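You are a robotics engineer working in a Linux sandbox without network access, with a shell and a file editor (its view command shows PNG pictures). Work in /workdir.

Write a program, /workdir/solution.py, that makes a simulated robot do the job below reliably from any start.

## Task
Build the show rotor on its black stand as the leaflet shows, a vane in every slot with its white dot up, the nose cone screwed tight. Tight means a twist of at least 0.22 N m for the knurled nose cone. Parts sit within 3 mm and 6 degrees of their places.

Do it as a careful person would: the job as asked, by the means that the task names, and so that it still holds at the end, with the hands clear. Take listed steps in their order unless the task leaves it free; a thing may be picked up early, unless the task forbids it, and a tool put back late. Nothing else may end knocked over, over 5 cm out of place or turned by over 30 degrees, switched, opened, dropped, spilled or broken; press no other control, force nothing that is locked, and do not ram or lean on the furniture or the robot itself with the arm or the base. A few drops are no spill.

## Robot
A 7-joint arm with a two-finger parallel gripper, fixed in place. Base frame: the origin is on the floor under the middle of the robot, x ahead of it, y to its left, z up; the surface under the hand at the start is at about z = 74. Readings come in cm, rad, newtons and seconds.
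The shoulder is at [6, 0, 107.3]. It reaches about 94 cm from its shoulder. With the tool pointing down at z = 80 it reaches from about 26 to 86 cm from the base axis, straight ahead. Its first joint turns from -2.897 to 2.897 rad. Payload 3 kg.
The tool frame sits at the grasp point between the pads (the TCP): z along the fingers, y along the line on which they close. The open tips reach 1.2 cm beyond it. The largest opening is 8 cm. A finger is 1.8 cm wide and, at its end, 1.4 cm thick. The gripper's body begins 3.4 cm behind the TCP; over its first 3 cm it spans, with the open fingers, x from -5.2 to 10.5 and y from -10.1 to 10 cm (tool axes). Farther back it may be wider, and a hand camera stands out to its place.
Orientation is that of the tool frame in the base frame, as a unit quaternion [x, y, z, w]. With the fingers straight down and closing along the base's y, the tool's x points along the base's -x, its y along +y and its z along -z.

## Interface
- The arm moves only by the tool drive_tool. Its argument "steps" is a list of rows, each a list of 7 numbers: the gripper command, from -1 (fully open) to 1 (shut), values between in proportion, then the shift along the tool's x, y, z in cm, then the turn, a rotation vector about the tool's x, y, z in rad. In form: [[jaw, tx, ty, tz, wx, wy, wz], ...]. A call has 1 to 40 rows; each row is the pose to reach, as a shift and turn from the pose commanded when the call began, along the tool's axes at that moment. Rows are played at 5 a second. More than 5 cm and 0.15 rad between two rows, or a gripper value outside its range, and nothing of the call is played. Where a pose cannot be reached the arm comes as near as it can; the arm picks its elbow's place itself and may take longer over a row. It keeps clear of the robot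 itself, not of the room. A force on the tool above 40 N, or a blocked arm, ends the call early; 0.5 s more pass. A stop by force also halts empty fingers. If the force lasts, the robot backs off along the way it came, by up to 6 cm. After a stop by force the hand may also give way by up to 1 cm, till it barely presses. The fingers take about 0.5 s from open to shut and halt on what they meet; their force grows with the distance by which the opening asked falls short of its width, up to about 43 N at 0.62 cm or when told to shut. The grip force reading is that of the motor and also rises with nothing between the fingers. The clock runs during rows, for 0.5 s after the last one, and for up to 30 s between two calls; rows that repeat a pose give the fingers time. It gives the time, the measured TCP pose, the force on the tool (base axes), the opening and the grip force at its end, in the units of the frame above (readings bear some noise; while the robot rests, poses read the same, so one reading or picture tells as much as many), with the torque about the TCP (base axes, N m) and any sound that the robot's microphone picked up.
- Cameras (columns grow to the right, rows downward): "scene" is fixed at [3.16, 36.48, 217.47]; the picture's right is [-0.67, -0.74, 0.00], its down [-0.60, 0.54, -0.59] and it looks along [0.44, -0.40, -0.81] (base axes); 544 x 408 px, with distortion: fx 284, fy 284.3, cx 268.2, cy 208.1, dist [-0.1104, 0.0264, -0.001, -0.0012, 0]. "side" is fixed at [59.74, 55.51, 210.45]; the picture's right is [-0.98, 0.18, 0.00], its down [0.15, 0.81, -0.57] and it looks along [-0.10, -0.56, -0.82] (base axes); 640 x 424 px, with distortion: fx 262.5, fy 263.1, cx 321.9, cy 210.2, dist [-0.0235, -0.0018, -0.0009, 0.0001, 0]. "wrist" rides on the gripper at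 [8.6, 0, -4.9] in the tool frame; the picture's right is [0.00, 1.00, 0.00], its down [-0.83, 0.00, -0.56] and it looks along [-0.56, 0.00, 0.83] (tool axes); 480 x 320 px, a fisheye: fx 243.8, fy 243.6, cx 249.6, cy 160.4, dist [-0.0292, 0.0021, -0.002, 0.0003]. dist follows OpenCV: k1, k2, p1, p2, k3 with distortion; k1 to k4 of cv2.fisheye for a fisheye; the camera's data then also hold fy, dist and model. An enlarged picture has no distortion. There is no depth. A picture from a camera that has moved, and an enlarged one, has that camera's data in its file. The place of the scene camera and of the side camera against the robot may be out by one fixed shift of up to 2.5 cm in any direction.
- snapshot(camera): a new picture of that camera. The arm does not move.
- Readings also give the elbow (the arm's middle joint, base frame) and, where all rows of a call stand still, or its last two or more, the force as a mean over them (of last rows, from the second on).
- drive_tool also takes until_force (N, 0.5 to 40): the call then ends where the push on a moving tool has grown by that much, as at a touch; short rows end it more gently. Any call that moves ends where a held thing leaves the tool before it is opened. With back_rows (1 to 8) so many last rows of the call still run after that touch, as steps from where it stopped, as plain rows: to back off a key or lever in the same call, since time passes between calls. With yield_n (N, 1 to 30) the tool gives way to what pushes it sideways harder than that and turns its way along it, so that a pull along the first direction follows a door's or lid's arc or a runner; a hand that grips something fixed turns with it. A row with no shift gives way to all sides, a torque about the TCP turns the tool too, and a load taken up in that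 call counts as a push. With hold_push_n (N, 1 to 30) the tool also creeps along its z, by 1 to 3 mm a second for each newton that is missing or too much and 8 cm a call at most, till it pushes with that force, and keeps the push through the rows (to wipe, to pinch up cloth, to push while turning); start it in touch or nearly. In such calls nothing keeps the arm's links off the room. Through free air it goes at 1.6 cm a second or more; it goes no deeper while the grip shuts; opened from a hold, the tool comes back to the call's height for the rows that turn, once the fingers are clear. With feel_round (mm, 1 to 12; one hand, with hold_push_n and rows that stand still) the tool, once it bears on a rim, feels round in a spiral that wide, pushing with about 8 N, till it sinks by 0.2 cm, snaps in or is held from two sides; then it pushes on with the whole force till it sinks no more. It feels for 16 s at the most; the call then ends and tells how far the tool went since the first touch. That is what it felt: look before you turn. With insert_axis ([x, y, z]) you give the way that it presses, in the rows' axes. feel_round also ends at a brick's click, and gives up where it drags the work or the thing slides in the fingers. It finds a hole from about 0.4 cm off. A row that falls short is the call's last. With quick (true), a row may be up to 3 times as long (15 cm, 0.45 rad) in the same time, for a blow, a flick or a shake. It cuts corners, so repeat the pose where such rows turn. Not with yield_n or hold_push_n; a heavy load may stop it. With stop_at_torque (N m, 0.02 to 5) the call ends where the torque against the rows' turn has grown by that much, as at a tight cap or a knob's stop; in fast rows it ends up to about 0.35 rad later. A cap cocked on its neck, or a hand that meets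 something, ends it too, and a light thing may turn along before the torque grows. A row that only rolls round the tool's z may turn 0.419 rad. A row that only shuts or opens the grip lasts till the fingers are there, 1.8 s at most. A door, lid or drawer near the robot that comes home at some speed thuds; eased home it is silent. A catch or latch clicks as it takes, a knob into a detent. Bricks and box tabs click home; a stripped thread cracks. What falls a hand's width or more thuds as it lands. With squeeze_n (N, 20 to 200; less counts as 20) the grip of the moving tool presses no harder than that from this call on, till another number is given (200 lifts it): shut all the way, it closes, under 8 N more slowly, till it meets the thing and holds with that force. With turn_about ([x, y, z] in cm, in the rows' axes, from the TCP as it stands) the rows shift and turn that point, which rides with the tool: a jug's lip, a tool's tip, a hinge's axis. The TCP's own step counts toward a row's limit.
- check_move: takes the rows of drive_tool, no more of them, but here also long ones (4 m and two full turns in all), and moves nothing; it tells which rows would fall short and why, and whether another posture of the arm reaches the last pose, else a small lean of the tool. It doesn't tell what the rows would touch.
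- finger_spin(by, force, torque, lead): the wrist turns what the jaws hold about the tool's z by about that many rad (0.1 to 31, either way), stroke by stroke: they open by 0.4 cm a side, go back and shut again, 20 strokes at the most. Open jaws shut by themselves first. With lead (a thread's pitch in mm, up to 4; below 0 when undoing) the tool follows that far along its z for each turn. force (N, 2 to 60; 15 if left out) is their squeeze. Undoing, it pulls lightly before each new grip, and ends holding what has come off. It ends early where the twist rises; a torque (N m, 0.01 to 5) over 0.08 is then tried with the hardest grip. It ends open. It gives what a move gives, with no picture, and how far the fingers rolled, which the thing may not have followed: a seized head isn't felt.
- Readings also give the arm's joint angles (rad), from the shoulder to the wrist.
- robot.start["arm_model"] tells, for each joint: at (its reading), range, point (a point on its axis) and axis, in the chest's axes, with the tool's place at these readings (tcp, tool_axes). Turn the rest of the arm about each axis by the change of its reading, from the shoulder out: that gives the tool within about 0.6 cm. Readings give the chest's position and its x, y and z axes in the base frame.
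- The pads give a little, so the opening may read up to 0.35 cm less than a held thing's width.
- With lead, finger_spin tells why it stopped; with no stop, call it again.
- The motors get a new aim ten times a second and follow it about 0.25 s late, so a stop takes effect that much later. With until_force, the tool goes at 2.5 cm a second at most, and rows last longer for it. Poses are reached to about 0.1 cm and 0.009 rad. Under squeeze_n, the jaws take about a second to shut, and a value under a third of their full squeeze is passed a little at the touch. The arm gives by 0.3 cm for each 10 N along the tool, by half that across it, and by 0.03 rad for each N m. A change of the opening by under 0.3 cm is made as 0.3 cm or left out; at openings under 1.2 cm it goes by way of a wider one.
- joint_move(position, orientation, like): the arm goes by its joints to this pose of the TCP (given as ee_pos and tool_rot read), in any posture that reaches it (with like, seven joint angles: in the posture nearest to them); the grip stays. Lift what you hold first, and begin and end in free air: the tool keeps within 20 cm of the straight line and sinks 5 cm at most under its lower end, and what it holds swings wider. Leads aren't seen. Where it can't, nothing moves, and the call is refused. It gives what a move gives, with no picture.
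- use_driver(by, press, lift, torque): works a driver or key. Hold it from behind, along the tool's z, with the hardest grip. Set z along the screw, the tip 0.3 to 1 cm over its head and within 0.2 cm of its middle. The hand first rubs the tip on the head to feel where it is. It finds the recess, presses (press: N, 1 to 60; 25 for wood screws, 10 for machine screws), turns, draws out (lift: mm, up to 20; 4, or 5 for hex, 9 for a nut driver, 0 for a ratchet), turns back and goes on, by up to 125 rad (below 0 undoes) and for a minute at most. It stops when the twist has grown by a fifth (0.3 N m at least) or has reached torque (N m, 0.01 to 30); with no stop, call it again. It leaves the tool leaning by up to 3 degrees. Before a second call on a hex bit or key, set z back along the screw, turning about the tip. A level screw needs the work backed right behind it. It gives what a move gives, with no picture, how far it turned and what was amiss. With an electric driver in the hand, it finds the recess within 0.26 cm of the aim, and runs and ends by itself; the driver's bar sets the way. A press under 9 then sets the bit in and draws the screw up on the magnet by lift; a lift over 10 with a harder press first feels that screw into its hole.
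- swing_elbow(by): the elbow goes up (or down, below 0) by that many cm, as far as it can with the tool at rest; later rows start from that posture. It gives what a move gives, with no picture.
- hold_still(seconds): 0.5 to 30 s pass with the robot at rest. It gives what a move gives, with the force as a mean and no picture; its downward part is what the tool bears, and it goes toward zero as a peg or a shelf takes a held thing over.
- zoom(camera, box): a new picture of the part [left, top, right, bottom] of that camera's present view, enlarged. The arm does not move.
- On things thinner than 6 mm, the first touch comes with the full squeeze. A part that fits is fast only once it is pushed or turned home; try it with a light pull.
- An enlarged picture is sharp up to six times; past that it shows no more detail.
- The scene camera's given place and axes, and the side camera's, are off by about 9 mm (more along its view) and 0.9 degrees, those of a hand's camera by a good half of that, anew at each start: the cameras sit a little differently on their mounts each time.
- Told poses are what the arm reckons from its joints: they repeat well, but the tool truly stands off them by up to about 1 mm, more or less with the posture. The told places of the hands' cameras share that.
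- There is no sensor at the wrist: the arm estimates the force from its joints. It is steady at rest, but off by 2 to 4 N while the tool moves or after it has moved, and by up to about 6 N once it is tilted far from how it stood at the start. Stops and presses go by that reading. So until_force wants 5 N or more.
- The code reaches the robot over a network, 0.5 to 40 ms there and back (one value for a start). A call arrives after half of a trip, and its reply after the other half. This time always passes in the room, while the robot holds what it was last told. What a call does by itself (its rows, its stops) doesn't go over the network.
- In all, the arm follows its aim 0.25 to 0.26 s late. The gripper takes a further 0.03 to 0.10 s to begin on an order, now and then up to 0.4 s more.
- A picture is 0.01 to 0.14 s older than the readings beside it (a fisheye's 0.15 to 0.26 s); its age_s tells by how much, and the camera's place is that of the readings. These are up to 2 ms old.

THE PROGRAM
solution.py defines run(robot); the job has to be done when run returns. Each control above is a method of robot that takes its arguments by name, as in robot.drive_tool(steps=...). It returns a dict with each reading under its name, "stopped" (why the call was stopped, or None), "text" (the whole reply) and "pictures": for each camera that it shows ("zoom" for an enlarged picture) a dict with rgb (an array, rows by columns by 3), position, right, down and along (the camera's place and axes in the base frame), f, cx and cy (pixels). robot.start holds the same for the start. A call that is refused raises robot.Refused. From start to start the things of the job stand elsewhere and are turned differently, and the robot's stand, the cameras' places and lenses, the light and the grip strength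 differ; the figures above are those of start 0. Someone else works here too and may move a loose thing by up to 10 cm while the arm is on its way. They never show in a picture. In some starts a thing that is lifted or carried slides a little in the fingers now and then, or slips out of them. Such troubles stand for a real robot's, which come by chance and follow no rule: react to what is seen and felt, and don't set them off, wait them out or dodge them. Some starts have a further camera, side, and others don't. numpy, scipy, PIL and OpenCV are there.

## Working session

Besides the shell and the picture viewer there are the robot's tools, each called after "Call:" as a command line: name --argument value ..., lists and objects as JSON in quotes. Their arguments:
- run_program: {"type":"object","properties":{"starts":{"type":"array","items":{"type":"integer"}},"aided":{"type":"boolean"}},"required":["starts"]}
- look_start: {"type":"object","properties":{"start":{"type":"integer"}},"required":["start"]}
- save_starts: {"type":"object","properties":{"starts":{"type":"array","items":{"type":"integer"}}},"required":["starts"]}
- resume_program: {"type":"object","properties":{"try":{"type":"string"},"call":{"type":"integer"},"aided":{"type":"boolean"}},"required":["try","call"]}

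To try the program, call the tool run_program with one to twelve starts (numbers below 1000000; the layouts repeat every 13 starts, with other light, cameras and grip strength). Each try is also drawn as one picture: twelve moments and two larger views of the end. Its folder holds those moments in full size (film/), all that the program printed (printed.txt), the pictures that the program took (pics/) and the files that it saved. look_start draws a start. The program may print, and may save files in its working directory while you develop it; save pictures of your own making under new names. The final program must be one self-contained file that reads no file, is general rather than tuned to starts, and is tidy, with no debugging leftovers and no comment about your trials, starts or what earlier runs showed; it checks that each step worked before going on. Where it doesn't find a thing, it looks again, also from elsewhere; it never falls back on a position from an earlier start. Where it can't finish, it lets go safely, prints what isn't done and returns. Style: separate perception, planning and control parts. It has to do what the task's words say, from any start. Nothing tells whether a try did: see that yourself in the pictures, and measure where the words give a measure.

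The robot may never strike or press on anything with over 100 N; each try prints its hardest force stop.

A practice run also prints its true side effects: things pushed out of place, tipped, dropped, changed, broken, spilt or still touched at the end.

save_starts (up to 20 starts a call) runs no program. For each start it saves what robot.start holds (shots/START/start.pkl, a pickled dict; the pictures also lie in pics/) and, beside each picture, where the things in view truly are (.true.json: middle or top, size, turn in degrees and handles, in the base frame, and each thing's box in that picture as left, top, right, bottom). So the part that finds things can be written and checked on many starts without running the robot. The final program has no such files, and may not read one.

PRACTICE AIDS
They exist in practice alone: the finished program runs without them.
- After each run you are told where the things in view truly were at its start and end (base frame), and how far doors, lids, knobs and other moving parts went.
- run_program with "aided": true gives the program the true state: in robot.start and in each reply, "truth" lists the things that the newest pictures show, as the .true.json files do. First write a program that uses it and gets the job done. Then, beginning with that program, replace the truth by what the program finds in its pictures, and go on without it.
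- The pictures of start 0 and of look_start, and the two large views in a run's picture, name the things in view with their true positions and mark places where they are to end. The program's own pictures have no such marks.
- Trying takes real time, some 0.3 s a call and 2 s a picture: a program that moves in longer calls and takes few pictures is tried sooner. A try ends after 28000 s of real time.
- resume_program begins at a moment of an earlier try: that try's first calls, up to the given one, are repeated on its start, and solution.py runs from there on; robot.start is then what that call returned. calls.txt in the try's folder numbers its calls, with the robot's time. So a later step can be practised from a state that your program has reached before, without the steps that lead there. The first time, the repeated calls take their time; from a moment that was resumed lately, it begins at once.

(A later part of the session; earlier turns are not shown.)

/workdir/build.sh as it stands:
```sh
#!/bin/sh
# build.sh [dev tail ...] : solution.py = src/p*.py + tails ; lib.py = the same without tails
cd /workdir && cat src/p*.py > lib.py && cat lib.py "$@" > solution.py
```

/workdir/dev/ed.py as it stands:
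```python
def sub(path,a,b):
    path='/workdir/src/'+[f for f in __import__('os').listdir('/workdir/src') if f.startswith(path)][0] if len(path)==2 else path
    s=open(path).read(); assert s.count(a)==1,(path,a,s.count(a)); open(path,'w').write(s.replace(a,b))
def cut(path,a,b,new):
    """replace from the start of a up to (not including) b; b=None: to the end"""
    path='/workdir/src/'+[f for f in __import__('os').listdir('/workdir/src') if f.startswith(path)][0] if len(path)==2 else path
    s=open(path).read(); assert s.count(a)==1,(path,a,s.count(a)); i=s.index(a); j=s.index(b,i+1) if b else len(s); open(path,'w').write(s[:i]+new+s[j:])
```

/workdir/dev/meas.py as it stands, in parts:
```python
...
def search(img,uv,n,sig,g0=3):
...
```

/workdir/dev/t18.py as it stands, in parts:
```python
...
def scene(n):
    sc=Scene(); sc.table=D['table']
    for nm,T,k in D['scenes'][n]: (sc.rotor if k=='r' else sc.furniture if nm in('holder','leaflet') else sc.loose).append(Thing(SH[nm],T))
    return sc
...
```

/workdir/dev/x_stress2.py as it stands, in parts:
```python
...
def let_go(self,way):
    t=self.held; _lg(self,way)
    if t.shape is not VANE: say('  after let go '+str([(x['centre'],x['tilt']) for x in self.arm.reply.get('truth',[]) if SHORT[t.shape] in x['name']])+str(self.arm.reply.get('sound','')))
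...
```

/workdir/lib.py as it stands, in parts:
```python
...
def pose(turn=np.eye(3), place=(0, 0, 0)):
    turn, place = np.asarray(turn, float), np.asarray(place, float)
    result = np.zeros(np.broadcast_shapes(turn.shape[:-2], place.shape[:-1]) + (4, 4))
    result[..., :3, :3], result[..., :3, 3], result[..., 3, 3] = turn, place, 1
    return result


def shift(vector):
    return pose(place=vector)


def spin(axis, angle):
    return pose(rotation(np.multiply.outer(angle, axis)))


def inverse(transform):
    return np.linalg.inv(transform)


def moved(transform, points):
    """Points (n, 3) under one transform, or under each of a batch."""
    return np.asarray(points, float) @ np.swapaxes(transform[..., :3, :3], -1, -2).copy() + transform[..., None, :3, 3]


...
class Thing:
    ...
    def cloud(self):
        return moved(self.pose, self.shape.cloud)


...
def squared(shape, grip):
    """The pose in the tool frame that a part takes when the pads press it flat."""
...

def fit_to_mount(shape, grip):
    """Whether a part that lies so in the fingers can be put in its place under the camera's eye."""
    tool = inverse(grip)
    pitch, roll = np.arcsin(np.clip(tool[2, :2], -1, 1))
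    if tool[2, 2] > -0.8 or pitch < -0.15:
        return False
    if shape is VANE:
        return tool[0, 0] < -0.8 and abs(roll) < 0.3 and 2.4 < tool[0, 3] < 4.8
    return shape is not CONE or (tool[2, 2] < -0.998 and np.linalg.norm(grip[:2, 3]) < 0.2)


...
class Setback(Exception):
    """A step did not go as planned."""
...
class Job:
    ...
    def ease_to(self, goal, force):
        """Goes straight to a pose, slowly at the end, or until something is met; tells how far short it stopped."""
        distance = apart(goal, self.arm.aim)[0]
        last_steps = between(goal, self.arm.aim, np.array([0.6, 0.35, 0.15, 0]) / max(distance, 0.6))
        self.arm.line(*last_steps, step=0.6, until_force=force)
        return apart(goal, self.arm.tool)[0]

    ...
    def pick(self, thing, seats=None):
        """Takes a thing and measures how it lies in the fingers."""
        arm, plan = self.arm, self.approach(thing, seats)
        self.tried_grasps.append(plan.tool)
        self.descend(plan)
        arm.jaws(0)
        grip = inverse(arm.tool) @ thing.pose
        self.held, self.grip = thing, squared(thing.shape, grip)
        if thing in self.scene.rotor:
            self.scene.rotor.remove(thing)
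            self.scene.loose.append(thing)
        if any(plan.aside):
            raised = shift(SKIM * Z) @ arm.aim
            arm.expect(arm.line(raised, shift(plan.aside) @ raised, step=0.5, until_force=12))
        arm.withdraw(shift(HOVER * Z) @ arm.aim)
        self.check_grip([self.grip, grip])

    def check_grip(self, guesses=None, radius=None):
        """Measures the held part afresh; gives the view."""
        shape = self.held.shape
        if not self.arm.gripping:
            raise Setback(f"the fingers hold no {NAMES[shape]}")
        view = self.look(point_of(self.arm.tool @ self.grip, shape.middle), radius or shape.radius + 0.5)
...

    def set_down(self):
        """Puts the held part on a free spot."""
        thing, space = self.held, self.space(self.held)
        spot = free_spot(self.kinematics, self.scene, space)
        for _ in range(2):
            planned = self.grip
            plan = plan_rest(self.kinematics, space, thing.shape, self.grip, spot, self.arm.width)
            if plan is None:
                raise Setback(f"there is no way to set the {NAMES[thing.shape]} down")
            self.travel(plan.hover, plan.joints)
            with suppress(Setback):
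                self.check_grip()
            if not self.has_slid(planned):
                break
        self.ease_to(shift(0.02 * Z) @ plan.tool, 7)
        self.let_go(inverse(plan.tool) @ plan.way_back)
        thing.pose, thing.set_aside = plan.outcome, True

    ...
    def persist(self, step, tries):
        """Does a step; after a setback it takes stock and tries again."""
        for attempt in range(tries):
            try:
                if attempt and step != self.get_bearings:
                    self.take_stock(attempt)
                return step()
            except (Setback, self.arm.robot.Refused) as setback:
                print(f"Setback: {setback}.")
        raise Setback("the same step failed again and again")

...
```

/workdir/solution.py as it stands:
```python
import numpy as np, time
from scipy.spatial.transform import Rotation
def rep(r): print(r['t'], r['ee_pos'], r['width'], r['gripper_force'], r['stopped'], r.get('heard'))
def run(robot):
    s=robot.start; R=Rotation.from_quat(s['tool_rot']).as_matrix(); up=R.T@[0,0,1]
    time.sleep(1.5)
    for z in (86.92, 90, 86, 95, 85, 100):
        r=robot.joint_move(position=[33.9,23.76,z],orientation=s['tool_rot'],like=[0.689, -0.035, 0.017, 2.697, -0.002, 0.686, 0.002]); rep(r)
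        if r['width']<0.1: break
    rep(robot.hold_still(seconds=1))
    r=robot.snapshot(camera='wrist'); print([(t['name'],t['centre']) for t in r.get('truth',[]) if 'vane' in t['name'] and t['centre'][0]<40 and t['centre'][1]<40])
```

Call:
resume_program --try "034_start40" --call 241 --aided true

```text
start 40: the program ran to its end; ended at 384 s after 8 calls; force stops 0; side effects: br vane8 is still touched; picture: runs/040_start40/film.png
truly, at the start (base frame, cm): slotted rotor disc middle [24.7, 50.1, 76.1], turned -26.0 degrees; locking plate middle [45.9, 32.2, 75.0], turned -12.0 degrees; rotor vane middle [39.2, 55.2, 75.2], turned 27.0 degrees; rotor vane middle [38.9, 41.5, 75.2], turned 67.0 degrees; rotor vane middle [56.7, 62.1, 75.2], turned 50.0 degrees; rotor vane middle [27.4, 62.9, 75.2], turned -124.0 degrees; rotor vane middle [31.0, 79.1, 75.2], turned -60.0 degrees; rotor vane middle [66.3, 43.9, 75.4], turned -47.0 degrees; rotor vane middle [63.3, 15.1, 75.2], turned 166.0 degrees; rotor vane middle [84.0, 21.8, 75.2], turned -105.0 degrees; rotor vane middle [53.1, 54.7, 75.2], turned 99.0 degrees; rotor vane middle [56.9, 26.5, 75.2], turned 48.0 degrees; knurled nose cone middle [52.1, 19.5, 76.1], turned -31.0 degrees
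truly, at the end (base frame, cm): slotted rotor disc middle [50.6, 44.9, 81.1], turned -44.0 degrees; locking plate middle [45.9, 32.2, 75.0], turned -12.0 degrees; rotor vane middle [44.0, 45.9, 80.3], turned 172.0 degrees; rotor vane middle [51.7, 38.4, 80.3], turned -80.0 degrees; rotor vane middle [44.7, 41.8, 80.3], turned -152.0 degrees; rotor vane middle [27.4, 62.9, 75.2], turned -124.0 degrees; rotor vane middle [31.0, 79.1, 75.2], turned -60.0 degrees; rotor vane middle [45.9, 49.5, 80.3], turned 136.0 degrees; rotor vane middle [63.3, 15.1, 75.2], turned 166.0 degrees; rotor vane middle [84.0, 21.8, 75.2], turned -105.0 degrees; rotor vane middle [34.5, 24.1, 98.0], turned 43.0 degrees; rotor vane middle [47.6, 39.0, 80.3], turned -116.0 degrees; knurled nose cone middle [52.1, 19.5, 76.1], turned -31.0 degrees
376.7 [33.88, 23.74, 86.98] 0.28 29.7 None None
377.6 [33.85, 23.79, 89.95] 0.28 29.5 None None
378.5 [33.88, 23.79, 85.99] 0.28 28.7 None None
379.6 [33.93, 23.78, 95.01] 0.28 29.1 None None
380.8 [33.91, 23.79, 84.98] 0.28 29.3 None None
382.1 [33.9, 23.77, 99.98] 0.28 28.7 None None
383.6 [33.9, 23.76, 99.95] 0.28 28.9 None None
[('rotor vane', [34.5, 24.1, 98.0])]
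```

```bash
cd /workdir && ./build.sh && cat > dev/depths.py <<'EOF'
import sys,glob,re; sys.path.insert(0,'/workdir')
from lib import *
def depth(shape,grip):
    p=moved(grip,shape.cloud); m=np.abs(p[:,0])<0.9
    return 1.2-p[m,2].min() if m.any() else 0
for f in sorted(glob.glob('/workdir/runs/0*/dev.txt')):
    if int(f.split('/')[3][:3])<15: continue
    L=open(f).read().split('\n'); prev=None
    for i,l in enumerate(L):
        m=re.search(r'#(\d+) grip (\S+) (\S+) (\S+) (\S+) (\S+) (\S+) w (\S+) .* z (\S+)',l)
        if not m: continue
        v=list(map(float,m.groups()))
        if v[7]>0.8: continue
        T=pose(Rotation.from_euler('xyz',v[4:7],degrees=True).as_matrix(),v[1:4])@spin(X,np.pi)
        d=depth(VANE,inverse(T))
        first='inspect' in L[i-1] or 'grasp' in L[i-1] or 'inspect' in L[i-2]
        if d<1.35 and (prev is None or abs(prev-d)>.2): print(f.split('/')[3],l[:75],'| d %.2f'%d,'PICK' if first else '','->',L[i+1][:50])
        prev=d
EOF
python3 dev/depths.py
```

```text
015_start15 [331]  #69 grip 3.11 -0.15 2.37 -9.8 -11.5 -179.6 w 0.39 sup 0.30>0.74(3) z | d 1.33 PICK -> [336]  #70 grip 3.09 -0.15 2.38 -9.7 -11.3 -179.7 
015_start17 [88]  #16 grip 3.68 -0.29 2.46 -14.8 -21.1 -178.2 w 0.39 sup 0.24>0.68(24)  | d 1.29 PICK -> [88]  set down
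015_start19 [178]  #40 grip 4.25 -0.26 2.49 -15.6 -15.6 179.4 w 0.41 sup 0.25>0.66(24)  | d 1.20 PICK -> [184]  #41 grip 4.26 -0.23 2.46 -16.5 -15.7 -179.7
015_start20 [237]  #58 grip 2.74 -0.09 2.46 -6.5 -4.7 178.7 w 0.4 sup 0.79 z 3.75 | d 1.13  -> [238]  #59 grip 2.73 -0.10 2.47 -6.8 -4.6 178.7 w 
015_start20 [536]  #132 grip 3.79 -0.30 3.47 -12.4 -44.1 -173.9 w 0.37 sup 0.29>0.69(13 | d 0.36 PICK -> [536]  set down
015_start20 [541]  #133 grip 3.64 -0.19 3.99 -3.0 -43.2 179.6 w 0.31 sup 0.63>0.69(2) z | d -0.32  -> [544]  #134 grip 3.63 -0.18 3.94 -3.2 -42.7 -179.7
015_start20 [648]  #156 grip 3.88 -0.21 3.06 -1.8 -44.0 177.9 w 0.34 sup 0.35>0.68(2) z | d 0.87  -> [652]  #157 grip 3.88 -0.23 3.07 -1.7 -44.0 177.5 
015_start22 [114]  #19 grip 3.55 -0.16 2.39 -10.3 -8.5 179.3 w 0.4 sup 0.25>0.74(3) z 7 | d 1.22 PICK -> [114]  set down
015_start23 [107]  #25 grip 2.86 -0.03 2.34 -6.2 -9.1 -178.3 w 0.4 sup 0.60 z 7.32 | d 1.30 PICK -> [107]  set down
015_start24 [196]  #43 grip 3.91 -0.15 3.55 -1.7 -49.0 178.0 w 0.31 sup 0.18>0.73(10) z | d 0.28 PICK -> [196]  set down
015_start25 [475]  #91 grip 3.01 -0.17 2.48 -9.3 -11.2 -179.8 w 0.39 sup 0.78 z 6.97 | d 1.18 PICK -> [484]  #92 grip 2.99 -0.21 2.66 -9.4 -10.5 179.9 w
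020_start2 [196]  #37 grip 3.38 -0.26 2.46 -13.2 -21.5 -176.9 w 0.42 sup 0.76 z 7.13 | d 1.29 PICK -> [201]  #38 grip 3.38 -0.25 2.48 -12.7 -22.0 -177.1
020_start4 [155]  #28 grip 3.77 -0.28 2.30 -13.9 -8.0 179.5 w 0.41 sup 0.22>0.69(3) z  | d 1.30 PICK -> [155]  set down
020_start4 [722]  #129 grip 3.92 -0.31 2.46 -14.7 -21.8 -178.7 w 0.39 sup 0.36>0.77(3) | d 1.32 PICK -> [725] FLUNG at [67.3 27.8] r 12.0 h 15.2
021_start26 [50]  #13 grip 4.14 -0.29 2.39 -14.6 -17.8 -179.6 w 0.4 sup 0.27>0.78(3) z  | d 1.34 PICK -> [50]  set down
021_start27 [213]  #47 grip 2.98 -0.19 2.56 -9.1 -17.9 -178.8 w 0.37 sup 0.23>0.74(2) z | d 1.20 PICK -> [216]  #48 grip 2.98 -0.20 2.55 -9.3 -17.8 -178.9 
021_start27 [348]  #76 grip 4.56 -0.38 2.44 -19.1 -21.8 -176.1 w 0.41 sup 0.28>0.70(3)  | d 1.33 PICK -> [348]  set down
021_start28 [52]  #13 grip 3.03 -0.08 2.45 -9.3 -11.2 -179.9 w 0.38 sup 0.28>0.76(3) z  | d 1.22 PICK -> [52]  set down
021_start30 [73]  #16 grip 4.17 -0.32 2.72 -14.2 -11.4 178.4 w 0.41 sup 0.24>0.68(37) z | d 0.92 PICK -> [73]  set down
021_start30 [82]  #17 grip 4.10 -0.38 2.88 -14.9 -9.8 177.4 w 0.36 sup 0.73 z 3.93 | d 0.69  -> [92]  #18 inspect disc True 49.89 55.38 73.85 -0.0
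021_start30 [272]  #62 grip 4.41 -0.49 3.08 -16.9 -22.2 179.8 w 0.34 sup 0.26>0.76(3) z | d 0.64 PICK -> [276]  #63 grip 4.40 -0.51 3.13 -17.4 -22.3 -179.8
034_start32 [193]  #42 grip 3.77 -0.28 2.49 -14.8 -22.2 -177.5 w 0.39 sup 0.25>0.75(3)  | d 1.34 PICK -> [197]  #43 grip 3.78 -0.27 2.47 -14.6 -22.5 -177.5
034_start34 [54]  #13 grip 3.11 -0.10 2.36 -6.4 -3.2 178.7 w 0.39 sup 0.30>0.76(3) z 6. | d 1.19 PICK -> [54]  set down
034_start34 [383]  #93 grip 2.68 -0.06 2.25 -4.3 3.2 177.6 w 0.39 sup 0.47>0.74(3) z 7. | d 1.33 PICK -> [387]  #94 grip 2.70 -0.06 2.24 -4.3 3.3 177.6 w 0
034_start36 [59]  #13 grip 2.93 -0.03 2.45 -7.6 -8.7 178.9 w 0.37 sup 0.72 z 7.47 | d 1.20 PICK -> [59]  set down
034_start38 [106]  #24 grip 2.90 -0.11 2.40 -6.9 -8.7 179.3 w 0.39 sup 0.29>0.81(3) z 7 | d 1.24 PICK -> [106]  set down
034_start38 [112]  #25 grip 2.87 -0.18 2.65 -8.4 -7.6 179.0 w 0.35 sup 0.47>0.77(2) z 3 | d 0.96  -> [126]  #26 inspect vane True 62.90 39.34 73.91 -0.
034_start38 [353]  #76 grip 2.97 -0.17 2.54 -9.0 -10.2 179.7 w 0.37 sup 0.76 z 6.99 | d 1.11 PICK -> [356]  #77 grip 3.01 -0.16 2.50 -8.9 -10.4 179.8 w
034_start39 [54]  #13 grip 4.24 -0.32 2.42 -17.3 -20.6 -177.7 w 0.42 sup 0.27>0.77(3) z | d 1.32 PICK -> [54]  set down
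034_start39 [106]  #20 grip 3.67 -0.21 2.46 -11.5 -19.1 -179.0 w 0.42 sup 0.38>0.72(2)  | d 1.27 PICK -> [106]  set down
034_start40 [374]  #81 grip 3.76 -0.24 3.41 -1.9 -44.2 -180.0 w 0.28 sup 0.22>0.69(8) z | d 0.41 PICK -> [374]  set down
034_start41 [302]  #64 grip 2.99 -0.09 2.34 -7.3 -11.8 179.6 w 0.39 sup 0.27>0.80(16) z | d 1.33 PICK -> [312]  #65 grip 2.97 -0.09 2.34 -7.3 -11.4 179.5 w
```

```bash
cd /workdir && cat dev/mkres.py; ls dev; sed -n 330,563p src/p4_finding.py
```

```text
"""mkres.py RUN MOUNTED_COUNT 'DROPS dict' SEED : builds solution.py that resumes RUN after that many things sit on the rotor"""
from dv import *
import re,base64,subprocess
run,cnt,drops,seed=sys.argv[1],int(sys.argv[2]),sys.argv[3],sys.argv[4]
D,L=load(run); txt=open(f'/workdir/runs/{run}/dev.txt').read()
n=int(re.findall(rf'#(\d+) MOUNTED {cnt-1} yes',txt)[0]) if cnt>1 else int(re.findall(r'survey #(\d+)',txt)[0])
call=[int(l.split()[0]) for l in open(f'/workdir/runs/{run}/calls.txt') if 'zoom' in l][n]
w=D['log'][n]['pic']; lens=pickle.load(open('/workdir/shots/0/start.pkl','rb'))['pictures']['wrist']
import json,glob
j=json.load(open(sorted(glob.glob(f'/workdir/runs/{run}/pics/*wrist*.json'))[0])) if glob.glob(f'/workdir/runs/{run}/pics/*wrist*.json') else {}
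st=dict(start=D['start'],mount=D['mount'],cast=D['cast'],table=D['table'],scene=D['scenes'][n+1])
tail=f'''
import base64,pickle
ST=pickle.loads(base64.b64decode({base64.b64encode(pickle.dumps(st))!r}))
DROPS={drops}; SEED={seed}
_init=Job.__init__
def _resumed(self,robot):
    r=robot.hold_still(seconds=.5); r['pictures']=robot.snapshot(camera='wrist')['pictures']
    robot.start={{**ST['start'],**r}}; _init(self,robot); self.kinematics=Kinematics(ST['start'])
    self.lens.mount,self.lens.cast,self.scene.table=ST['mount'],ST['cast'],ST['table']; self.arm.jaw=1-2*self.arm.width/8; sc=self.scene
    SH={{v:k for k,v in SHORT.items()}}
    for nm,T,k in ST['scene']: (sc.rotor if k=='r' else sc.furniture if nm in('holder','leaflet') else sc.loose).append(Thing(SH[nm],T))
Job.__init__=_resumed
Job.get_bearings=lambda s:None
'''
open('/tmp/res_tail.py','w').write(tail)
subprocess.run(['./build.sh','dev/hooks.py','dev/x_drop.py','dev/x_stress2.py','/tmp/res_tail.py',*sys.argv[5:]],cwd='/workdir'); print('resume',run,'call',call)
base.py
cal0.npy
depths.py
dv.py
ed.py
f.sh
fake.py
geo.py
hooks.py
kin.py
lg.sh
meas.py
mkres.py
mont.py
pv.py
sol_011.py
t1.py
t10.py
t11.py
t12.py
t13.py
t14.py
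t15.py
t16.py
t17.py
t18.py
t19.py
t2.py
t20.py
t21.py
t22.py
t23.py
t24.py
t25.py
t26.py
t27.py
t28.py
t3.py
t30.py
t31.py
t32.py
t33.py
t34.py
t35.py
t36.py
t37.py
t38.py
t39.py
t4.py
t40.py
t41.py
t42.py
t43.py
t44.py
t45.py
t46.py
t47.py
t48.py
t49.py
t5.py
t50.py
t51.py
t52.py
t53.py
t6.py
t7.py
t8.py
t9.py
tail_collect.py
tail_e1.py
tail_e2.py
tail_survey.py
vanepar.pkl
x_drop.py
x_lab.py
x_plate.py
x_round.py
x_stress.py
x_stress2.py
x_tight.py
            near = [view for view in views if view.shows(place[None])[0]]
            if not near:
                continue
            if astray:
                fits = [topple(shape, near, place + shape.middle, others)]
            else:
                guesses = scan(shape, near, upright(place), 1.2, np.pi / SLOTS * (shape is DISC), count=2)
                fits = [fit(shape, near, guess, ON_TABLE, COARSE, others) for guess in guesses]
            for found, support in fits:
                thing = Thing(shape, found)
                best = best_of([best, (thing, support + merit - self.doubt(thing) - ODD * astray)])
        return best

    def find_at_rotor(self, shape, views):
        """A round part that close views show on the rotor or under it, and its support."""
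        centre, best = self.on_table(self.stand.middle), (None, 0)
        others = self.near(self.stand, 20) + [self.stand]
        for place, _ in self.leads(shape, views, centre + 9 * Z, 8, True) + self.leads(shape, views, centre, 12, True):
            clear = [view for view in views if unscreened(view, place + shape.cloud[::20], others).mean() > 0.6]
            if len(clear) > 1:
                found, _ = topple(shape, clear[:2], place + shape.middle, others)
                support = np.mean([fit(shape, [view], found, IN_HAND, FINE, others)[1] for view in clear])
                thing = Thing(shape, found, measured=True)
                best = best_of([best, (thing, support - self.doubt(thing))])
        return best

    def find_pale(self, shape, views, yaws, cell):
        """The best place for a holder or the leaflet in the work area, and its balance of colour."""
        found, reach = upright(self.on_table(self.stand.middle)), 42
        for turns in (yaws, np.radians(np.arange(-9, 10, 3))):
            guesses = found @ spin(Z, turns)
            poses, balance = slide(shape, guesses, views, paleness, self.furniture, found[:3, 3], reach, cell)
            found, reach = poses[0], 6
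        turns = [found, found @ spin(Z, np.pi)] if shape is HOLDER else [found]
        fits = [fit(shape, views, turn, ON_TABLE, (0.6, 0.4) + COARSE, self.furniture) for turn in turns]
        return Thing(shape, best_of(fits)[0]), balance

    def match_vane(self, views, place, rolls, cell, known=None):
        """Poses of a vane near the place, best first, and the balance of colour."""
        centre = self.on_table(place) + 1.1 * Z
        yaws, rolls = spread(np.radians(np.arange(0, 360, 12)), np.radians(rolls))
        poses = resting(VANE, shift(centre) @ spin(Z, yaws) @ spin(X, rolls) @ shift(-VANE.middle), self.table)
        return slide(VANE, poses, views, blueness, self.screens(known), centre, 3, cell)

    def find_vanes(self, views, close_views, count):
        """Takes the likeliest vanes as the loose things, and tells whether all are clearly seen. Close views of the
        rotor show those that have strayed there."""
        ground, merits = Ground(self.on_table(self.stand.middle) + 1.1 * Z, 55, 0.4), {}
        maps = ground.evidence(views, blueness, self.screens())
        for _ in range(count + 4):
            places, strength = ground.peaks(ndimage.gaussian_filter(mean_seen(maps), 3), 3, 1)
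            if sum(merit > 0.3 for merit in merits.values()) >= count or not len(places) or strength[0] < 0.06:
                break
            poses, balance = self.match_vane(views, places[0], (0, 25, -25, 90, -90), 0.25)
            vane = Thing(VANE, poses[0])
            maps *= ~np.array([ground.outline_of(vane, view.eye) for view in views])
            maps *= gap_between(ground.points, places[0]) > 1
            if balance > -0.2:
                self.loose.append(vane)
                merits[vane] = min(balance, 0.25 if close_views and self.at_rotor(vane) else 1) - 2 * self.doubt(vane)
        self.loose = [vane for vane in merits if merits[vane] > 0.3]
        for stray in self.strays(close_views) if close_views and count else ():
            merits = {vane: merit for vane, merit in merits.items()
                      if merit > 0.3 or gap_between(vane.middle, stray.middle) > 4}
            merits[stray] = 0.8 - 2 * self.doubt(stray)
        self.loose = sorted(merits, key=merits.get, reverse=True)[:count]
        return sum(merit > 0.2 for merit in merits.values()) >= count

    def strays(self, views):
        """The loose vanes that lie on the rotor or under it."""
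        known, found = self.rotor + self.near(self.stand, 24, self.loose), []
        while len(found) < 4:
            at = stray_vane(views, self.on_table(self.stand.middle), known + found)
            if at is None:
                break
            found.append(Thing(VANE, at, measured=True))
        return found

    def find_furniture(self, views):
        self.furniture = []
        away = heading(self.stand.middle - np.mean([view.eye for view in views], axis=0))
        searches = [(LEAFLET, away + np.radians(np.arange(-100, 101, 10)), 1.0)]
        for shape, yaws, cell in searches + 2 * [(HOLDER, np.radians(np.arange(0, 180, 10)), 0.5)]:
            thing, balance = self.find_pale(shape, views, yaws, cell)
            if balance > 0.1:
                self.furniture.append(thing)

    def find_parts(self, views, wanted, close_views=(), before=()):
        """Looks afresh for the loose parts whose shapes are wanted, and tells whether all are clearly seen. A part
        that was not among the things known before may have fallen, which close views of the rotor help to tell."""
        self.loose, centre = [], self.on_table(self.stand.middle)
        clear = self.find_vanes(views, close_views, wanted.count(VANE))
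        for shape in (shape for shape in (PLATE, DISC, CONE) if shape in wanted):
            last_seen = [self.on_table(thing.middle) for thing in before if thing.shape is shape]
            best = self.find_round(shape, views, centre, 55, last_seen=last_seen)
            if close_views and not last_seen and best[1] < SURE_FROM_AFAR[shape]:
                thing, support = self.find_at_rotor(shape, close_views)
                fallen = (thing, 1) if support > 0.55 else self.find_round(shape, views, centre, 55, astray=True)
                best = best_of([best, fallen])
            if best[1] > 0.3:
                self.loose.append(best[0])
            clear = clear and best[1] > CLEARLY_SEEN[shape]
        return clear

    def near(self, thing, reach, among=None):
        """The other things that may stand before this one in a picture from close by."""
        return [other for other in (self.things if among is None else among)
                if other is not thing and other.shape not in (HOLDER, LEAFLET)
                and gap_between(other.middle, thing.middle) < reach + other.shape.radius]

    def bed(self, thing):
        """The heights between which a thing can rest: the table's, and that of whatever may be under it."""
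        tops = [other.cloud[:, 2].max() for other in self.besides(thing) if other.shape is not LEAFLET
                and level_gap(other.middle, thing.middle) < other.shape.radius + thing.shape.radius + 2]
        return self.table, max(tops, default=self.table)

    def measure_vane(self, vane, view, others):
        def guesses():
            yield from scan(VANE, [view], vane.pose, 1.2, 0.2, others)
            poses, balance = self.match_vane([view], vane.middle, np.arange(-75, 91, 15), 0.15, vane)
            for guess in distinct(poses, 3 * (balance > 0.3)):
                yield from (scan(VANE, [view], turned, 0.4, 0.1, others)[0] for turned in (guess, guess @ TURNED_OVER))
            yield from tumble([view], vane.middle, others)

        return identify(VANE, [view], guesses(), ANYHOW, others, bed=self.bed(vane))

    def measure_round(self, thing, view, others):
        shape, turn = thing.shape, np.pi / SLOTS * (thing.shape is DISC)
        on_table = thing.middle[2] < self.table + shape.middle[2] + 0.5 and np.sin(lean_of(thing.pose)) < 0.05
        freedom = NEARLY_LEVEL if on_table else ANYHOW
        guesses = (guess for reach in (1.2, 0.6)
                   for guess in scan(shape, [view], thing.pose, reach, turn, others, count=3))
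        found, support = identify(shape, [view], guesses, freedom, others, bed=self.bed(thing))
        if support < WELL_SUPPORTED:
            guesses = topple(shape, [view], thing.middle, others)[:1]
            toppled = identify(shape, [view], guesses, ANYHOW, others, bed=self.bed(thing))
            if toppled[1] > support + ODD:
                (found, support), freedom = toppled, ANYHOW
        if shape is DISC:
            found, _ = best_of(fit(DISC, [view], found @ spin(Z, 2 * turn * k), freedom, FINE[-2:], others)
                               for k in range(SLOTS // 2))
        return found, support

    def inspect(self, thing, view):
        """Measures a loose thing in a close view; tells whether it is about where it was thought to be."""
        measure = self.measure_vane if thing.shape is VANE else self.measure_round
        found, support = measure(thing, view, self.near(thing, 8))
        if support > SURE[thing.shape]:
            thing.pose, thing.measured = found, True
        return support > SURE[thing.shape]


def distinct(poses, count, angle=0.4):
    """The first few poses that are turned clearly apart."""
    chosen = []
    while len(poses) and len(chosen) < count:
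        chosen.append(poses[0])
        poses = poses[np.sum(poses[:, :3, :3] * poses[0, :3, :3], axis=(1, 2)) < 1 + 2 * np.cos(angle)]
    return chosen


def identify(shape, views, guesses, freedom, others, best=(None, -np.inf), bed=(-np.inf, np.inf)):
    """The pose that the views bear out best, found from the guesses, and its support. A fit whose lowest point is
    not within the heights of its bed counts less, and is tried again there. A vane's dot decides which way is up."""
    def astray(found):
        bottom = moved(found, shape.cloud)[:, 2].min()
        return np.clip(bottom, bed[0] - 0.25, bed[1] + 0.6) - bottom

    def weighed(found, support):
        fits, ray, rise = [(found, support)], views[0].eye - found[:3, 3], astray(found)
        if 0 < abs(rise) < 1.5 and support > 0.4:
            guess = shift(ray / ray[2] * (rise + 0.25 * np.sign(rise))) @ found
            fits.append(fit(shape, views, guess, IN_HAND, COARSE + FINE, others))
        return best_of((found, support - 0.3 * abs(astray(found))) for found, support in fits)

    def dots(vane):
        return sum(dot_evidence(view, vane, others) for view in views)

    for guess in guesses:
        best = best_of([weighed(*fit(shape, views, guess, freedom, COARSE + FINE, others)), best])
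        if best[1] > WELL_SUPPORTED:
            break
    found, support = best_of([best, weighed(*refit(shape, views, *best, freedom, others))])
    if shape is VANE and dots(found @ TURNED_OVER) > dots(found):
        return weighed(*fit(VANE, views, found @ TURNED_OVER, IN_HAND, COARSE[2:] + FINE, others))
    return found, support


def mostly_hidden(shape, supposed, view, others):
    shown, whole = (len(seen_edges(shape, supposed, view, 0.2, screens)[0]) for screens in (others, ()))
    return shown < 0.35 * whole


def measure_held(shape, view, expected, others):
    """The pose of the part in the fingers, or None if the view does not show it there. It may be at one of the
    expected poses, or have slid and turned between the pads."""
    def guesses():
        pads = view.tool[:3, [2, 0, 1]].T
        for guess in expected:
            yield from scan(shape, [view], guess, 0.8, 0.2, others, pads)
            yield from scan(shape, [view], guess, 0.6, 0.25 * (shape is not CONE), others)
        looks = KNURLED_CONE if shape is CONE else shape
        for turn in [*spin(Y, [0, 0.35, -0.35, 0.7, -0.7, 1.1, -1.1]), *spin(X, [0.22, -0.22])]:
            turned = shift(-0.5 * Z) @ view.tool @ turn @ inverse(view.tool) @ expected[0]
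            yield from scan(looks, [view], turned, 1.5, 0.2, others, pads)
        if shape is VANE:
            yield from tumble([view], point_of(expected[0], VANE.middle), others)

    if mostly_hidden(shape, expected[0], view, others):
        return expected[0]
    found, support = fit(shape, [view], expected[0], IN_HAND, COARSE[2:] + FINE, others)
    support += 0.1 * (np.less(apart(found, expected[0]), (0.25, 0.07)).all() and support > SURE[shape])
    further = guesses() if support < WELL_SUPPORTED else ()
    found, support = identify(shape, [view], further, ANYHOW, others, (found, support))
    return found if support > SURE[shape] else None


def measure_mounted(shape, view, supposed, others):
    """The pose in which the view shows the stand or a part on it; it may differ a little from view to view."""
    best = fit(shape, [view], supposed, ON_STAND, COARSE[2:] + FINE, others)
    for guess in scan(shape, [view], supposed, 0.45, 0.06, others, count=3) if best[1] < 0.72 else ():
        best = best_of([best, fit(shape, [view], guess, ON_STAND, FINE, others)])
    return best[0]


def sits_on(seat, shape, view, others):
    """The part as it sits on this seat, if the view shows it there; else None. A vane hangs a little."""
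    guess = seat @ HANGING if shape is VANE else seat
    first = fit(shape, [view], guess, IN_HAND, COARSE[2:] + FINE, others)
    found, support = identify(shape, [view], (), IN_HAND, others, first)
    distance = gap_between(point_of(found, shape.middle), point_of(guess, shape.middle))
    if support < SURE[shape] or distance > 0.4 or lean_of(found) > 0.3:
        return None
    return Thing(shape, found if shape is DISC else guess)
```

```bash
cd /workdir && for r in 034_start34 034_start36 034_start39; do grep -B3 -A3 '#13 grip' runs/$r/dev.txt | cut -c1-140; grep -n zoom runs/$r/calls.txt | sed -n '13,14p'; done; sed -n 20,32p runs/034_start39/calls.txt
```

```text
[25] survey #11 v(82,-31) v(76,40) v(62,-8) v(66,16) v(58,-30) v(77,-17) v(57,12) v(53,23) v(82,17) v(71,-1) p(51,-7) d(80,7) c(70,-16) l(99
[46]  #12 inspect vane True 68.34 -3.07 74.12 0.0 0.8 44.6 sup 0.70
[46]   grasp cost 3.8
[54]  #13 grip 3.11 -0.10 2.36 -6.4 -3.2 178.7 w 0.39 sup 0.30>0.76(3) z 6.88
[54]  set down
[60]  #14 grip 3.09 -0.12 2.38 -6.8 -3.2 178.8 w 0.39 sup 0.75 z 4.03
[62]   line stopped in row 10: the force on the tool changed b off [ 0.02 -0.01  0.03 -0.   -0.   -0.  ] F [-0.7 -2.1  1.6] T [0.2, -0.02, 0
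25:25 46.0 s zoom
31:31 54.4 s zoom
[24] survey #11 v(47,72) v(59,58) v(85,41) v(35,82) v(45,52) v(83,27) v(63,50) v(61,20) v(74,26) v(24,50) p(50,29) d(35,48) c(66,30) l(72,67
[53]  #12 inspect vane True 61.63 47.01 74.44 -10.5 3.6 58.2 sup 0.68
[53]   grasp cost 2.4
[59]  #13 grip 2.93 -0.03 2.45 -7.6 -8.7 178.9 w 0.37 sup 0.72 z 7.47
[59]  set down
[65]  #14 grip 2.92 -0.03 2.43 -8.0 -8.9 179.1 w 0.37 sup 0.78 z 4.04
[75]  #15 inspect vane True 42.02 54.07 74.18 0.8 1.4 -35.6 sup 0.80
25:25 52.8 s zoom
30:30 59.4 s zoom
[25] survey #11 v(54,24) v(45,12) v(55,51) v(59,31) v(76,50) v(65,10) v(58,-12) v(56,-4) v(62,22) v(35,23) p(46,1) d(53,42) c(88,-9) l(86,20
[46]  #12 inspect vane True 65.37 20.99 73.93 -0.0 1.6 161.4 sup 0.79
[46]   grasp cost 4.3
[54]  #13 grip 4.24 -0.32 2.42 -17.3 -20.6 -177.7 w 0.42 sup 0.27>0.77(3) z 7.20
[54]  set down
[58]  #14 grip 4.25 -0.30 2.39 -16.7 -20.8 -177.8 w 0.42 sup 0.76 z 4.02
[72]  #15 inspect vane True 67.49 12.38 73.88 0.0 1.5 -145.4 sup 0.74
25:25 46.2 s zoom
30:30 53.5 s zoom
20 23.2 s zoom
21 25.1 s joint_move
22 25.1 s zoom
23 43.9 s drive_tool
24 46.1 s joint_move
25 46.2 s zoom
26 48.3 s drive_tool
27 50.6 s drive_tool
28 51.9 s drive_tool
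29 53.5 s drive_tool
30 53.5 s zoom
31 54.9 s joint_move
32 57.1 s joint_move
```

```bash
cd /workdir && cat > solution.py <<'EOF'
import numpy as np, time
from scipy.spatial.transform import Rotation
def rep(r): print(r['t'], r['ee_pos'], r['width'], r['gripper_force'], r['stopped'], r.get('heard'))
def see(robot):
    r=robot.snapshot(camera='wrist'); print([(t['name'],t['centre']) for t in r.get('truth',[]) if 'vane' in t['name'] and t['centre'][0]<40 and t['centre'][1]<40])
def run(robot):
    s=robot.start; R=Rotation.from_quat(s['tool_rot']).as_matrix(); up=R.T@[0,0,1]; rep(s); see(robot)
    rep(robot.drive_tool(steps=[[1,0,0,0,0,0,0]]*3)); see(robot)
    rep(robot.drive_tool(steps=[[1,*(up*7*k/4).tolist(),0,0,0] for k in (1,2,3,4,4)])); see(robot)
EOF
```

```text
(no output)
```

Call:
resume_program --try "034_start40" --call 238 --aided true

```text
start 40: the program ran to its end; ended at 374 s after 5 calls; force stops 0; side effects: br vane8 is still touched; picture: runs/041_start40/film.png
truly, at the start (base frame, cm): slotted rotor disc middle [24.7, 50.1, 76.1], turned -26.0 degrees; locking plate middle [45.9, 32.2, 75.0], turned -12.0 degrees; rotor vane middle [39.2, 55.2, 75.2], turned 27.0 degrees; rotor vane middle [38.9, 41.5, 75.2], turned 67.0 degrees; rotor vane middle [56.7, 62.1, 75.2], turned 50.0 degrees; rotor vane middle [27.4, 62.9, 75.2], turned -124.0 degrees; rotor vane middle [31.0, 79.1, 75.2], turned -60.0 degrees; rotor vane middle [66.3, 43.9, 75.4], turned -47.0 degrees; rotor vane middle [63.3, 15.1, 75.2], turned 166.0 degrees; rotor vane middle [84.0, 21.8, 75.2], turned -105.0 degrees; rotor vane middle [53.1, 54.7, 75.2], turned 99.0 degrees; rotor vane middle [56.9, 26.5, 75.2], turned 48.0 degrees; knurled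 nose cone middle [52.1, 19.5, 76.1], turned -31.0 degrees
truly, at the end (base frame, cm): slotted rotor disc middle [50.6, 44.9, 81.1], turned -44.0 degrees; locking plate middle [45.9, 32.2, 75.0], turned -12.0 degrees; rotor vane middle [44.0, 45.9, 80.3], turned 172.0 degrees; rotor vane middle [51.7, 38.4, 80.3], turned -80.0 degrees; rotor vane middle [44.7, 41.8, 80.3], turned -152.0 degrees; rotor vane middle [27.4, 62.9, 75.2], turned -124.0 degrees; rotor vane middle [31.0, 79.1, 75.2], turned -60.0 degrees; rotor vane middle [45.9, 49.5, 80.3], turned 136.0 degrees; rotor vane middle [63.3, 15.1, 75.2], turned 166.0 degrees; rotor vane middle [84.0, 21.8, 75.2], turned -105.0 degrees; rotor vane middle [34.3, 23.9, 81.2], turned 44.0 degrees; rotor vane middle [47.6, 39.0, 80.3], turned -116.0 degrees; knurled nose cone middle [52.1, 19.5, 76.1], turned -31.0 degrees; vane holder middle [69.3, 33.9, 74.7], turned -76.0 degrees; vane holder middle [43.4, 66.1, 74.7], turned -45.0 degrees
371.4 [33.97, 23.72, 75.54] 1.73 0.1 None None
[('rotor vane', [34.1, 23.9, 75.2])]
372.8 [33.97, 23.74, 75.58] 0.44 29.7 None None
[('rotor vane', [34.1, 23.9, 75.2])]
374.4 [33.96, 23.7, 82.53] 0.39 29.7 None None
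[('rotor vane', [34.3, 23.9, 81.2])]
```

```bash
cd /workdir && cat > solution.py <<'EOF'
import numpy as np, time
from scipy.spatial.transform import Rotation
def rep(r): print(r['t'], r['ee_pos'], r['width'], r['gripper_force'], r['stopped'], r['force'], end=' ')
def see(robot):
    r=robot.snapshot(camera='wrist'); print([(t['centre']) for t in r.get('truth',[]) if 'vane' in t['name'] and t['centre'][0]<40 and t['centre'][1]<40])
def run(robot):
    s=robot.start; R=Rotation.from_quat(s['tool_rot']).as_matrix(); up=R.T@[0,0,1]; rep(s); see(robot)
    rep(robot.drive_tool(steps=[[1,0,0,0,0,0,0]]*3)); see(robot)
    for k in range(7):
        rep(robot.drive_tool(steps=[[1,*(up).tolist(),0,0,0]]*2)); see(robot)
EOF
```

```text
(no output)
```

Call:
resume_program --try "034_start40" --call 238 --aided true

```text
start 40: the program ran to its end; ended at 379 s after 17 calls; force stops 0; side effects: br vane8 is still touched; picture: runs/042_start40/film.png
truly, at the start (base frame, cm): slotted rotor disc middle [24.7, 50.1, 76.1], turned -26.0 degrees; locking plate middle [45.9, 32.2, 75.0], turned -12.0 degrees; rotor vane middle [39.2, 55.2, 75.2], turned 27.0 degrees; rotor vane middle [38.9, 41.5, 75.2], turned 67.0 degrees; rotor vane middle [56.7, 62.1, 75.2], turned 50.0 degrees; rotor vane middle [27.4, 62.9, 75.2], turned -124.0 degrees; rotor vane middle [31.0, 79.1, 75.2], turned -60.0 degrees; rotor vane middle [66.3, 43.9, 75.4], turned -47.0 degrees; rotor vane middle [63.3, 15.1, 75.2], turned 166.0 degrees; rotor vane middle [84.0, 21.8, 75.2], turned -105.0 degrees; rotor vane middle [53.1, 54.7, 75.2], turned 99.0 degrees; rotor vane middle [56.9, 26.5, 75.2], turned 48.0 degrees; knurled nose cone middle [52.1, 19.5, 76.1],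 turned -31.0 degrees
truly, at the end (base frame, cm): slotted rotor disc middle [50.6, 44.9, 81.1], turned -44.0 degrees; locking plate middle [45.9, 32.2, 75.0], turned -12.0 degrees; rotor vane middle [44.0, 45.9, 80.3], turned 172.0 degrees; rotor vane middle [51.7, 38.4, 80.3], turned -80.0 degrees; rotor vane middle [44.7, 41.8, 80.3], turned -152.0 degrees; rotor vane middle [27.4, 62.9, 75.2], turned -124.0 degrees; rotor vane middle [31.0, 79.1, 75.2], turned -60.0 degrees; rotor vane middle [45.9, 49.5, 80.3], turned 136.0 degrees; rotor vane middle [63.3, 15.1, 75.2], turned 166.0 degrees; rotor vane middle [84.0, 21.8, 75.2], turned -105.0 degrees; rotor vane middle [34.1, 23.8, 82.2], turned 42.0 degrees; rotor vane middle [47.6, 39.0, 80.3], turned -116.0 degrees; knurled nose cone middle [52.1, 19.5, 76.1], turned -31.0 degrees; vane holder middle [69.3, 33.9, 74.7], turned -76.0 degrees; vane holder middle [43.4, 66.1, 74.7], turned -45.0 degrees
371.4 [33.97, 23.72, 75.54] 1.73 0.1 None [-1.0, -0.1, 0.3] [[34.1, 23.9, 75.2]]
372.8 [33.97, 23.73, 75.58] 0.44 29.7 None [-1.2, 0.2, 1.6] [[34.1, 23.9, 75.2]]
373.7 [33.96, 23.72, 76.51] 0.44 29.7 None [-1.3, 0.0, -1.5] [[34.1, 23.8, 76.2]]
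374.7 [33.94, 23.69, 77.51] 0.44 29.2 None [0.0, 0.8, -1.1] [[34.1, 23.8, 77.1]]
375.6 [33.96, 23.72, 78.49] 0.44 29.2 None [0.2, 1.1, -1.2] [[34.1, 23.9, 78.1]]
376.6 [33.93, 23.7, 79.49] 0.44 29.1 None [-0.7, 0.3, -1.0] [[34.1, 23.8, 79.1]]
377.5 [33.93, 23.69, 80.55] 0.44 28.7 None [-0.4, 0.4, -2.0] [[34.1, 23.8, 80.2]]
378.5 [33.91, 23.67, 81.49] 0.44 28.9 None [-0.6, 0.7, -2.8] [[34.1, 23.8, 81.1]]
379.4 [33.91, 23.67, 82.51] 0.44 28.6 None [-0.2, 0.5, -1.2] [[34.1, 23.8, 82.2]]
```

```bash
cd /workdir && cp -r src src_bak_1545 && PYTHONPATH=dev:$PYTHONPATH python3 - <<'EOF'
from ed import *
sub('p5','''def fit_to_mount(shape, grip):''','''def hold_depth(shape, grip):
    """How far a part reaches up between the fingers."""
    points = moved(grip, shape.cloud)
    return 1.2 - points[np.abs(points[:, 0]) < 0.9, 2].min(initial=1.2)


def fit_to_mount(shape, grip):''')
sub('p7','''        grip = inverse(arm.tool) @ thing.pose
        self.held, self.grip = thing, squared(thing.shape, grip)
''','''        grip, bottom = inverse(arm.tool) @ thing.pose, thing.cloud[:, 2].min()
        self.held, self.grip = thing, squared(thing.shape, grip)
''')
sub('p7','''        self.check_grip([self.grip, grip])

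''','''        self.check_grip([self.grip, grip])
        barely_held = hold_depth(thing.shape, self.grip) < 0.4 * hold_depth(thing.shape, grip)
        if barely_held and bottom < self.scene.table + 2:
            self.put_back(bottom)
            raise Setback(f"the {NAMES[thing.shape]} has slid to the fingertips")

''')
sub('p7','''    def set_down(self):''','''    def put_back(self, height):
        """Lowers the held part straight down until its lowest point is at this height, and lets it go."""
        self.ease_to(shift((height - self.held.cloud[:, 2].min()) * Z) @ self.arm.aim, 7)
        self.let_go(shift([-HOVER * Z]))

    def set_down(self):''')
sub('p7','''        """Does a step; after a setback it takes stock and tries again."""''','''        """Does a step; after a setback, a refused call or a fit that breaks down, it takes stock and tries again."""''')
sub('p7','''            except (Setback, self.arm.robot.Refused) as setback:''','''            except (Setback, self.arm.robot.Refused, ValueError) as setback:''')
EOF
cat dev/x_drop.py dev/x_stress2.py | head -60; cd dev && python3 mkres.py 034_start40 7 {} 0
```

```text
import os
RNG=[None]
def truth_of(r,name): return [t for t in r.get('truth',[]) if name in t['name']]
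def fling(job,target,height):
    """drops the held part near the target while moving"""
    arm=job.arm; rng=RNG[0]; d=unit((target-job.held.middle)*(1,1,0))
    for turn in (0,.7,-.7,1.5,-1.5,2.3,-2.3):
        goal=spin(Z,turn)@pose(arm.aim[:3,:3]); part=point_of(goal@job.grip,job.held.shape.middle)
        goal=shift(job.scene.on_table(target)+height*Z-9*d-part)@goal
        try: job.travel(goal); break
        except Setback as e:
            if 'left the tool' in str(e): raise
    else: return False
    v=arm.aim[:3,:3].T@d*rng.uniform(3,4.9); j=1-2*min(8,arm.width+1.5)/8
    arm._read(arm.robot.drive_tool(steps=[[1 if k<2 else j,*(v*min(k,3)),0,0,0] for k in range(1,6)])); arm.aim=arm.tool; arm.jaw=j; job.held=None
    say(f'FLUNG at {target[:2].round(1)} r {np.linalg.norm((target-job.scene.stand.middle)[:2]):.1f} h {height:.1f}'); return True

def truths(job):
    r=job.arm.robot.snapshot(camera='scene'); return [t for t in r.get('truth',[]) if any(k in t['name'] for k in ('vane','disc','plate','cone')) and 'holder' not in t['name'] and 'tray' not in t['name']]
def let_fall(job,target,height,tilt):
    arm=job.arm; rng=RNG[0]
    for turn in (0,.7,-.7,1.5,-1.5,2.3,-2.3):
        goal=spin(Z,turn)@pose(arm.aim[:3,:3])@spin(Y,tilt); part=point_of(goal@job.grip,job.held.shape.middle)
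        goal=shift(job.scene.on_table(target)+height*Z-part)@goal
        try: job.travel(goal); break
        except Setback as e:
            if 'left the tool' in str(e): raise
    else: return False
    arm.jaws(min(8,arm.width+2)); job.held=None; say(f'DROPPED at {target[:2].round(1)} r {np.linalg.norm((target-job.scene.stand.middle)[:2]):.1f} h {height:.1f} tilt {tilt:.2f}'); return True
_carry=Job.carry
def carry(self,seats):
    if RNG[0] is None: RNG[0]=np.random.default_rng(int(self.lens.focal*1000)+SEED)
    thing=self.held; rng=RNG[0]; d=DROPS.get(thing.shape); st=self.scene.stand.middle
    if d and (mode:=d.pop(0)):
        how,r,h,tilt=mode; target=st+r*level(heading(thing.middle-st)+rng.normal()*.6)
        if (let_fall(self,target,h,tilt) if how=='d' else fling(self,target,h)):
            self.held=thing; self.arm.robot.hold_still(seconds=1); raise Setback('flung')
    return _carry(self,seats)
Job.carry=carry
_sv=Job.survey
def survey(self,*a,**k):
    _sv(self,*a,**k); T=truths(self); st=self.scene.stand.middle; things=self.scene.loose+self.scene.rotor[1:]
    for t in T:
        c=np.array(t['centre']); m=[x for x in things if SHORT[x.shape] in t['name']]; e=min([np.linalg.norm(x.middle-c) for x in m]+[99]); r=np.linalg.norm((c-st)[:2])
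        if e>1.5 or t['tilt']>12 or (r<14 and c[2]<79) or (SHORT[self.missing[0]] in t['name'] and 'vane' not in t['name']): say(f'  truth {t["name"]} {c} tilt {t["tilt"]} yaw {t["yaw"]} r {r:.1f} err {e:.1f}')
Job.survey=survey
class Enough(Exception): pass
BAD=[0]; _ts=Job.take_stock
def take_stock(self,attempt):
    BAD[0]+=1
    if BAD[0]>4: raise Enough
    _ts(self,min(attempt,BAD[0]))
Job.take_stock=take_stock
_c2=Job.carry
def carry2(self,seats): BAD[0]=0; return _c2(self,seats)
Job.carry=carry2
_lg=Job.let_go
def let_go(self,way):
    t=self.held; _lg(self,way)
resume 034_start40 call 233
```

Call:
resume_program --try "034_start40" --call 233 --aided true

```text
start 40: the program ran to its end; ended at 868 s after 276 calls; force stops 0; side effects: none; picture: runs/043_start40/film.png
truly, at the start (base frame, cm): slotted rotor disc middle [24.7, 50.1, 76.1], turned -26.0 degrees; locking plate middle [45.9, 32.2, 75.0], turned -12.0 degrees; rotor vane middle [39.2, 55.2, 75.2], turned 27.0 degrees; rotor vane middle [38.9, 41.5, 75.2], turned 67.0 degrees; rotor vane middle [56.7, 62.1, 75.2], turned 50.0 degrees; rotor vane middle [27.4, 62.9, 75.2], turned -124.0 degrees; rotor vane middle [31.0, 79.1, 75.2], turned -60.0 degrees; rotor vane middle [66.3, 43.9, 75.4], turned -47.0 degrees; rotor vane middle [63.3, 15.1, 75.2], turned 166.0 degrees; rotor vane middle [84.0, 21.8, 75.2], turned -105.0 degrees; rotor vane middle [53.1, 54.7, 75.2], turned 99.0 degrees; rotor vane middle [56.9, 26.5, 75.2], turned 48.0 degrees; knurled nose cone middle [52.1, 19.5, 76.1], turned -31.0 degrees
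truly, at the end (base frame, cm): slotted rotor disc middle [50.6, 44.9, 81.1], turned -44.0 degrees; locking plate middle [45.9, 32.2, 75.0], turned -12.0 degrees; rotor vane middle [44.0, 45.9, 80.3], turned 172.0 degrees; rotor vane middle [51.7, 38.4, 80.3], turned -80.0 degrees; rotor vane middle [44.7, 41.8, 80.3], turned -152.0 degrees; rotor vane middle [57.1, 43.9, 80.3], turned -8.0 degrees; rotor vane middle [53.5, 50.8, 80.3], turned 64.0 degrees; rotor vane middle [45.8, 49.5, 80.3], turned 136.0 degrees; rotor vane middle [56.4, 48.0, 80.3], turned 28.0 degrees; rotor vane middle [78.2, 22.3, 75.1], turned -160.0 degrees; rotor vane middle [55.3, 40.3, 80.3], turned -44.0 degrees; rotor vane middle [47.6, 39.0, 80.3], turned -116.0 degrees; knurled nose cone middle [52.1, 19.5, 76.1], turned -31.0 degrees; vane holder middle [69.3, 33.9, 74.7], turned -76.0 degrees; show rotor leaflet middle [77.9, 64.9, 87.3], turned -45.0 degrees
Setback: the vane has slid to the fingertips.
Setback: the arm did not arrive (stopped in row 5: the held thing left the tool).
Setback: the vane is not where it was.
Setback: the vane is not where it was.
Setback: the vane is not where it was.
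Setback: the vane is not where it was.
ENOUGH
```

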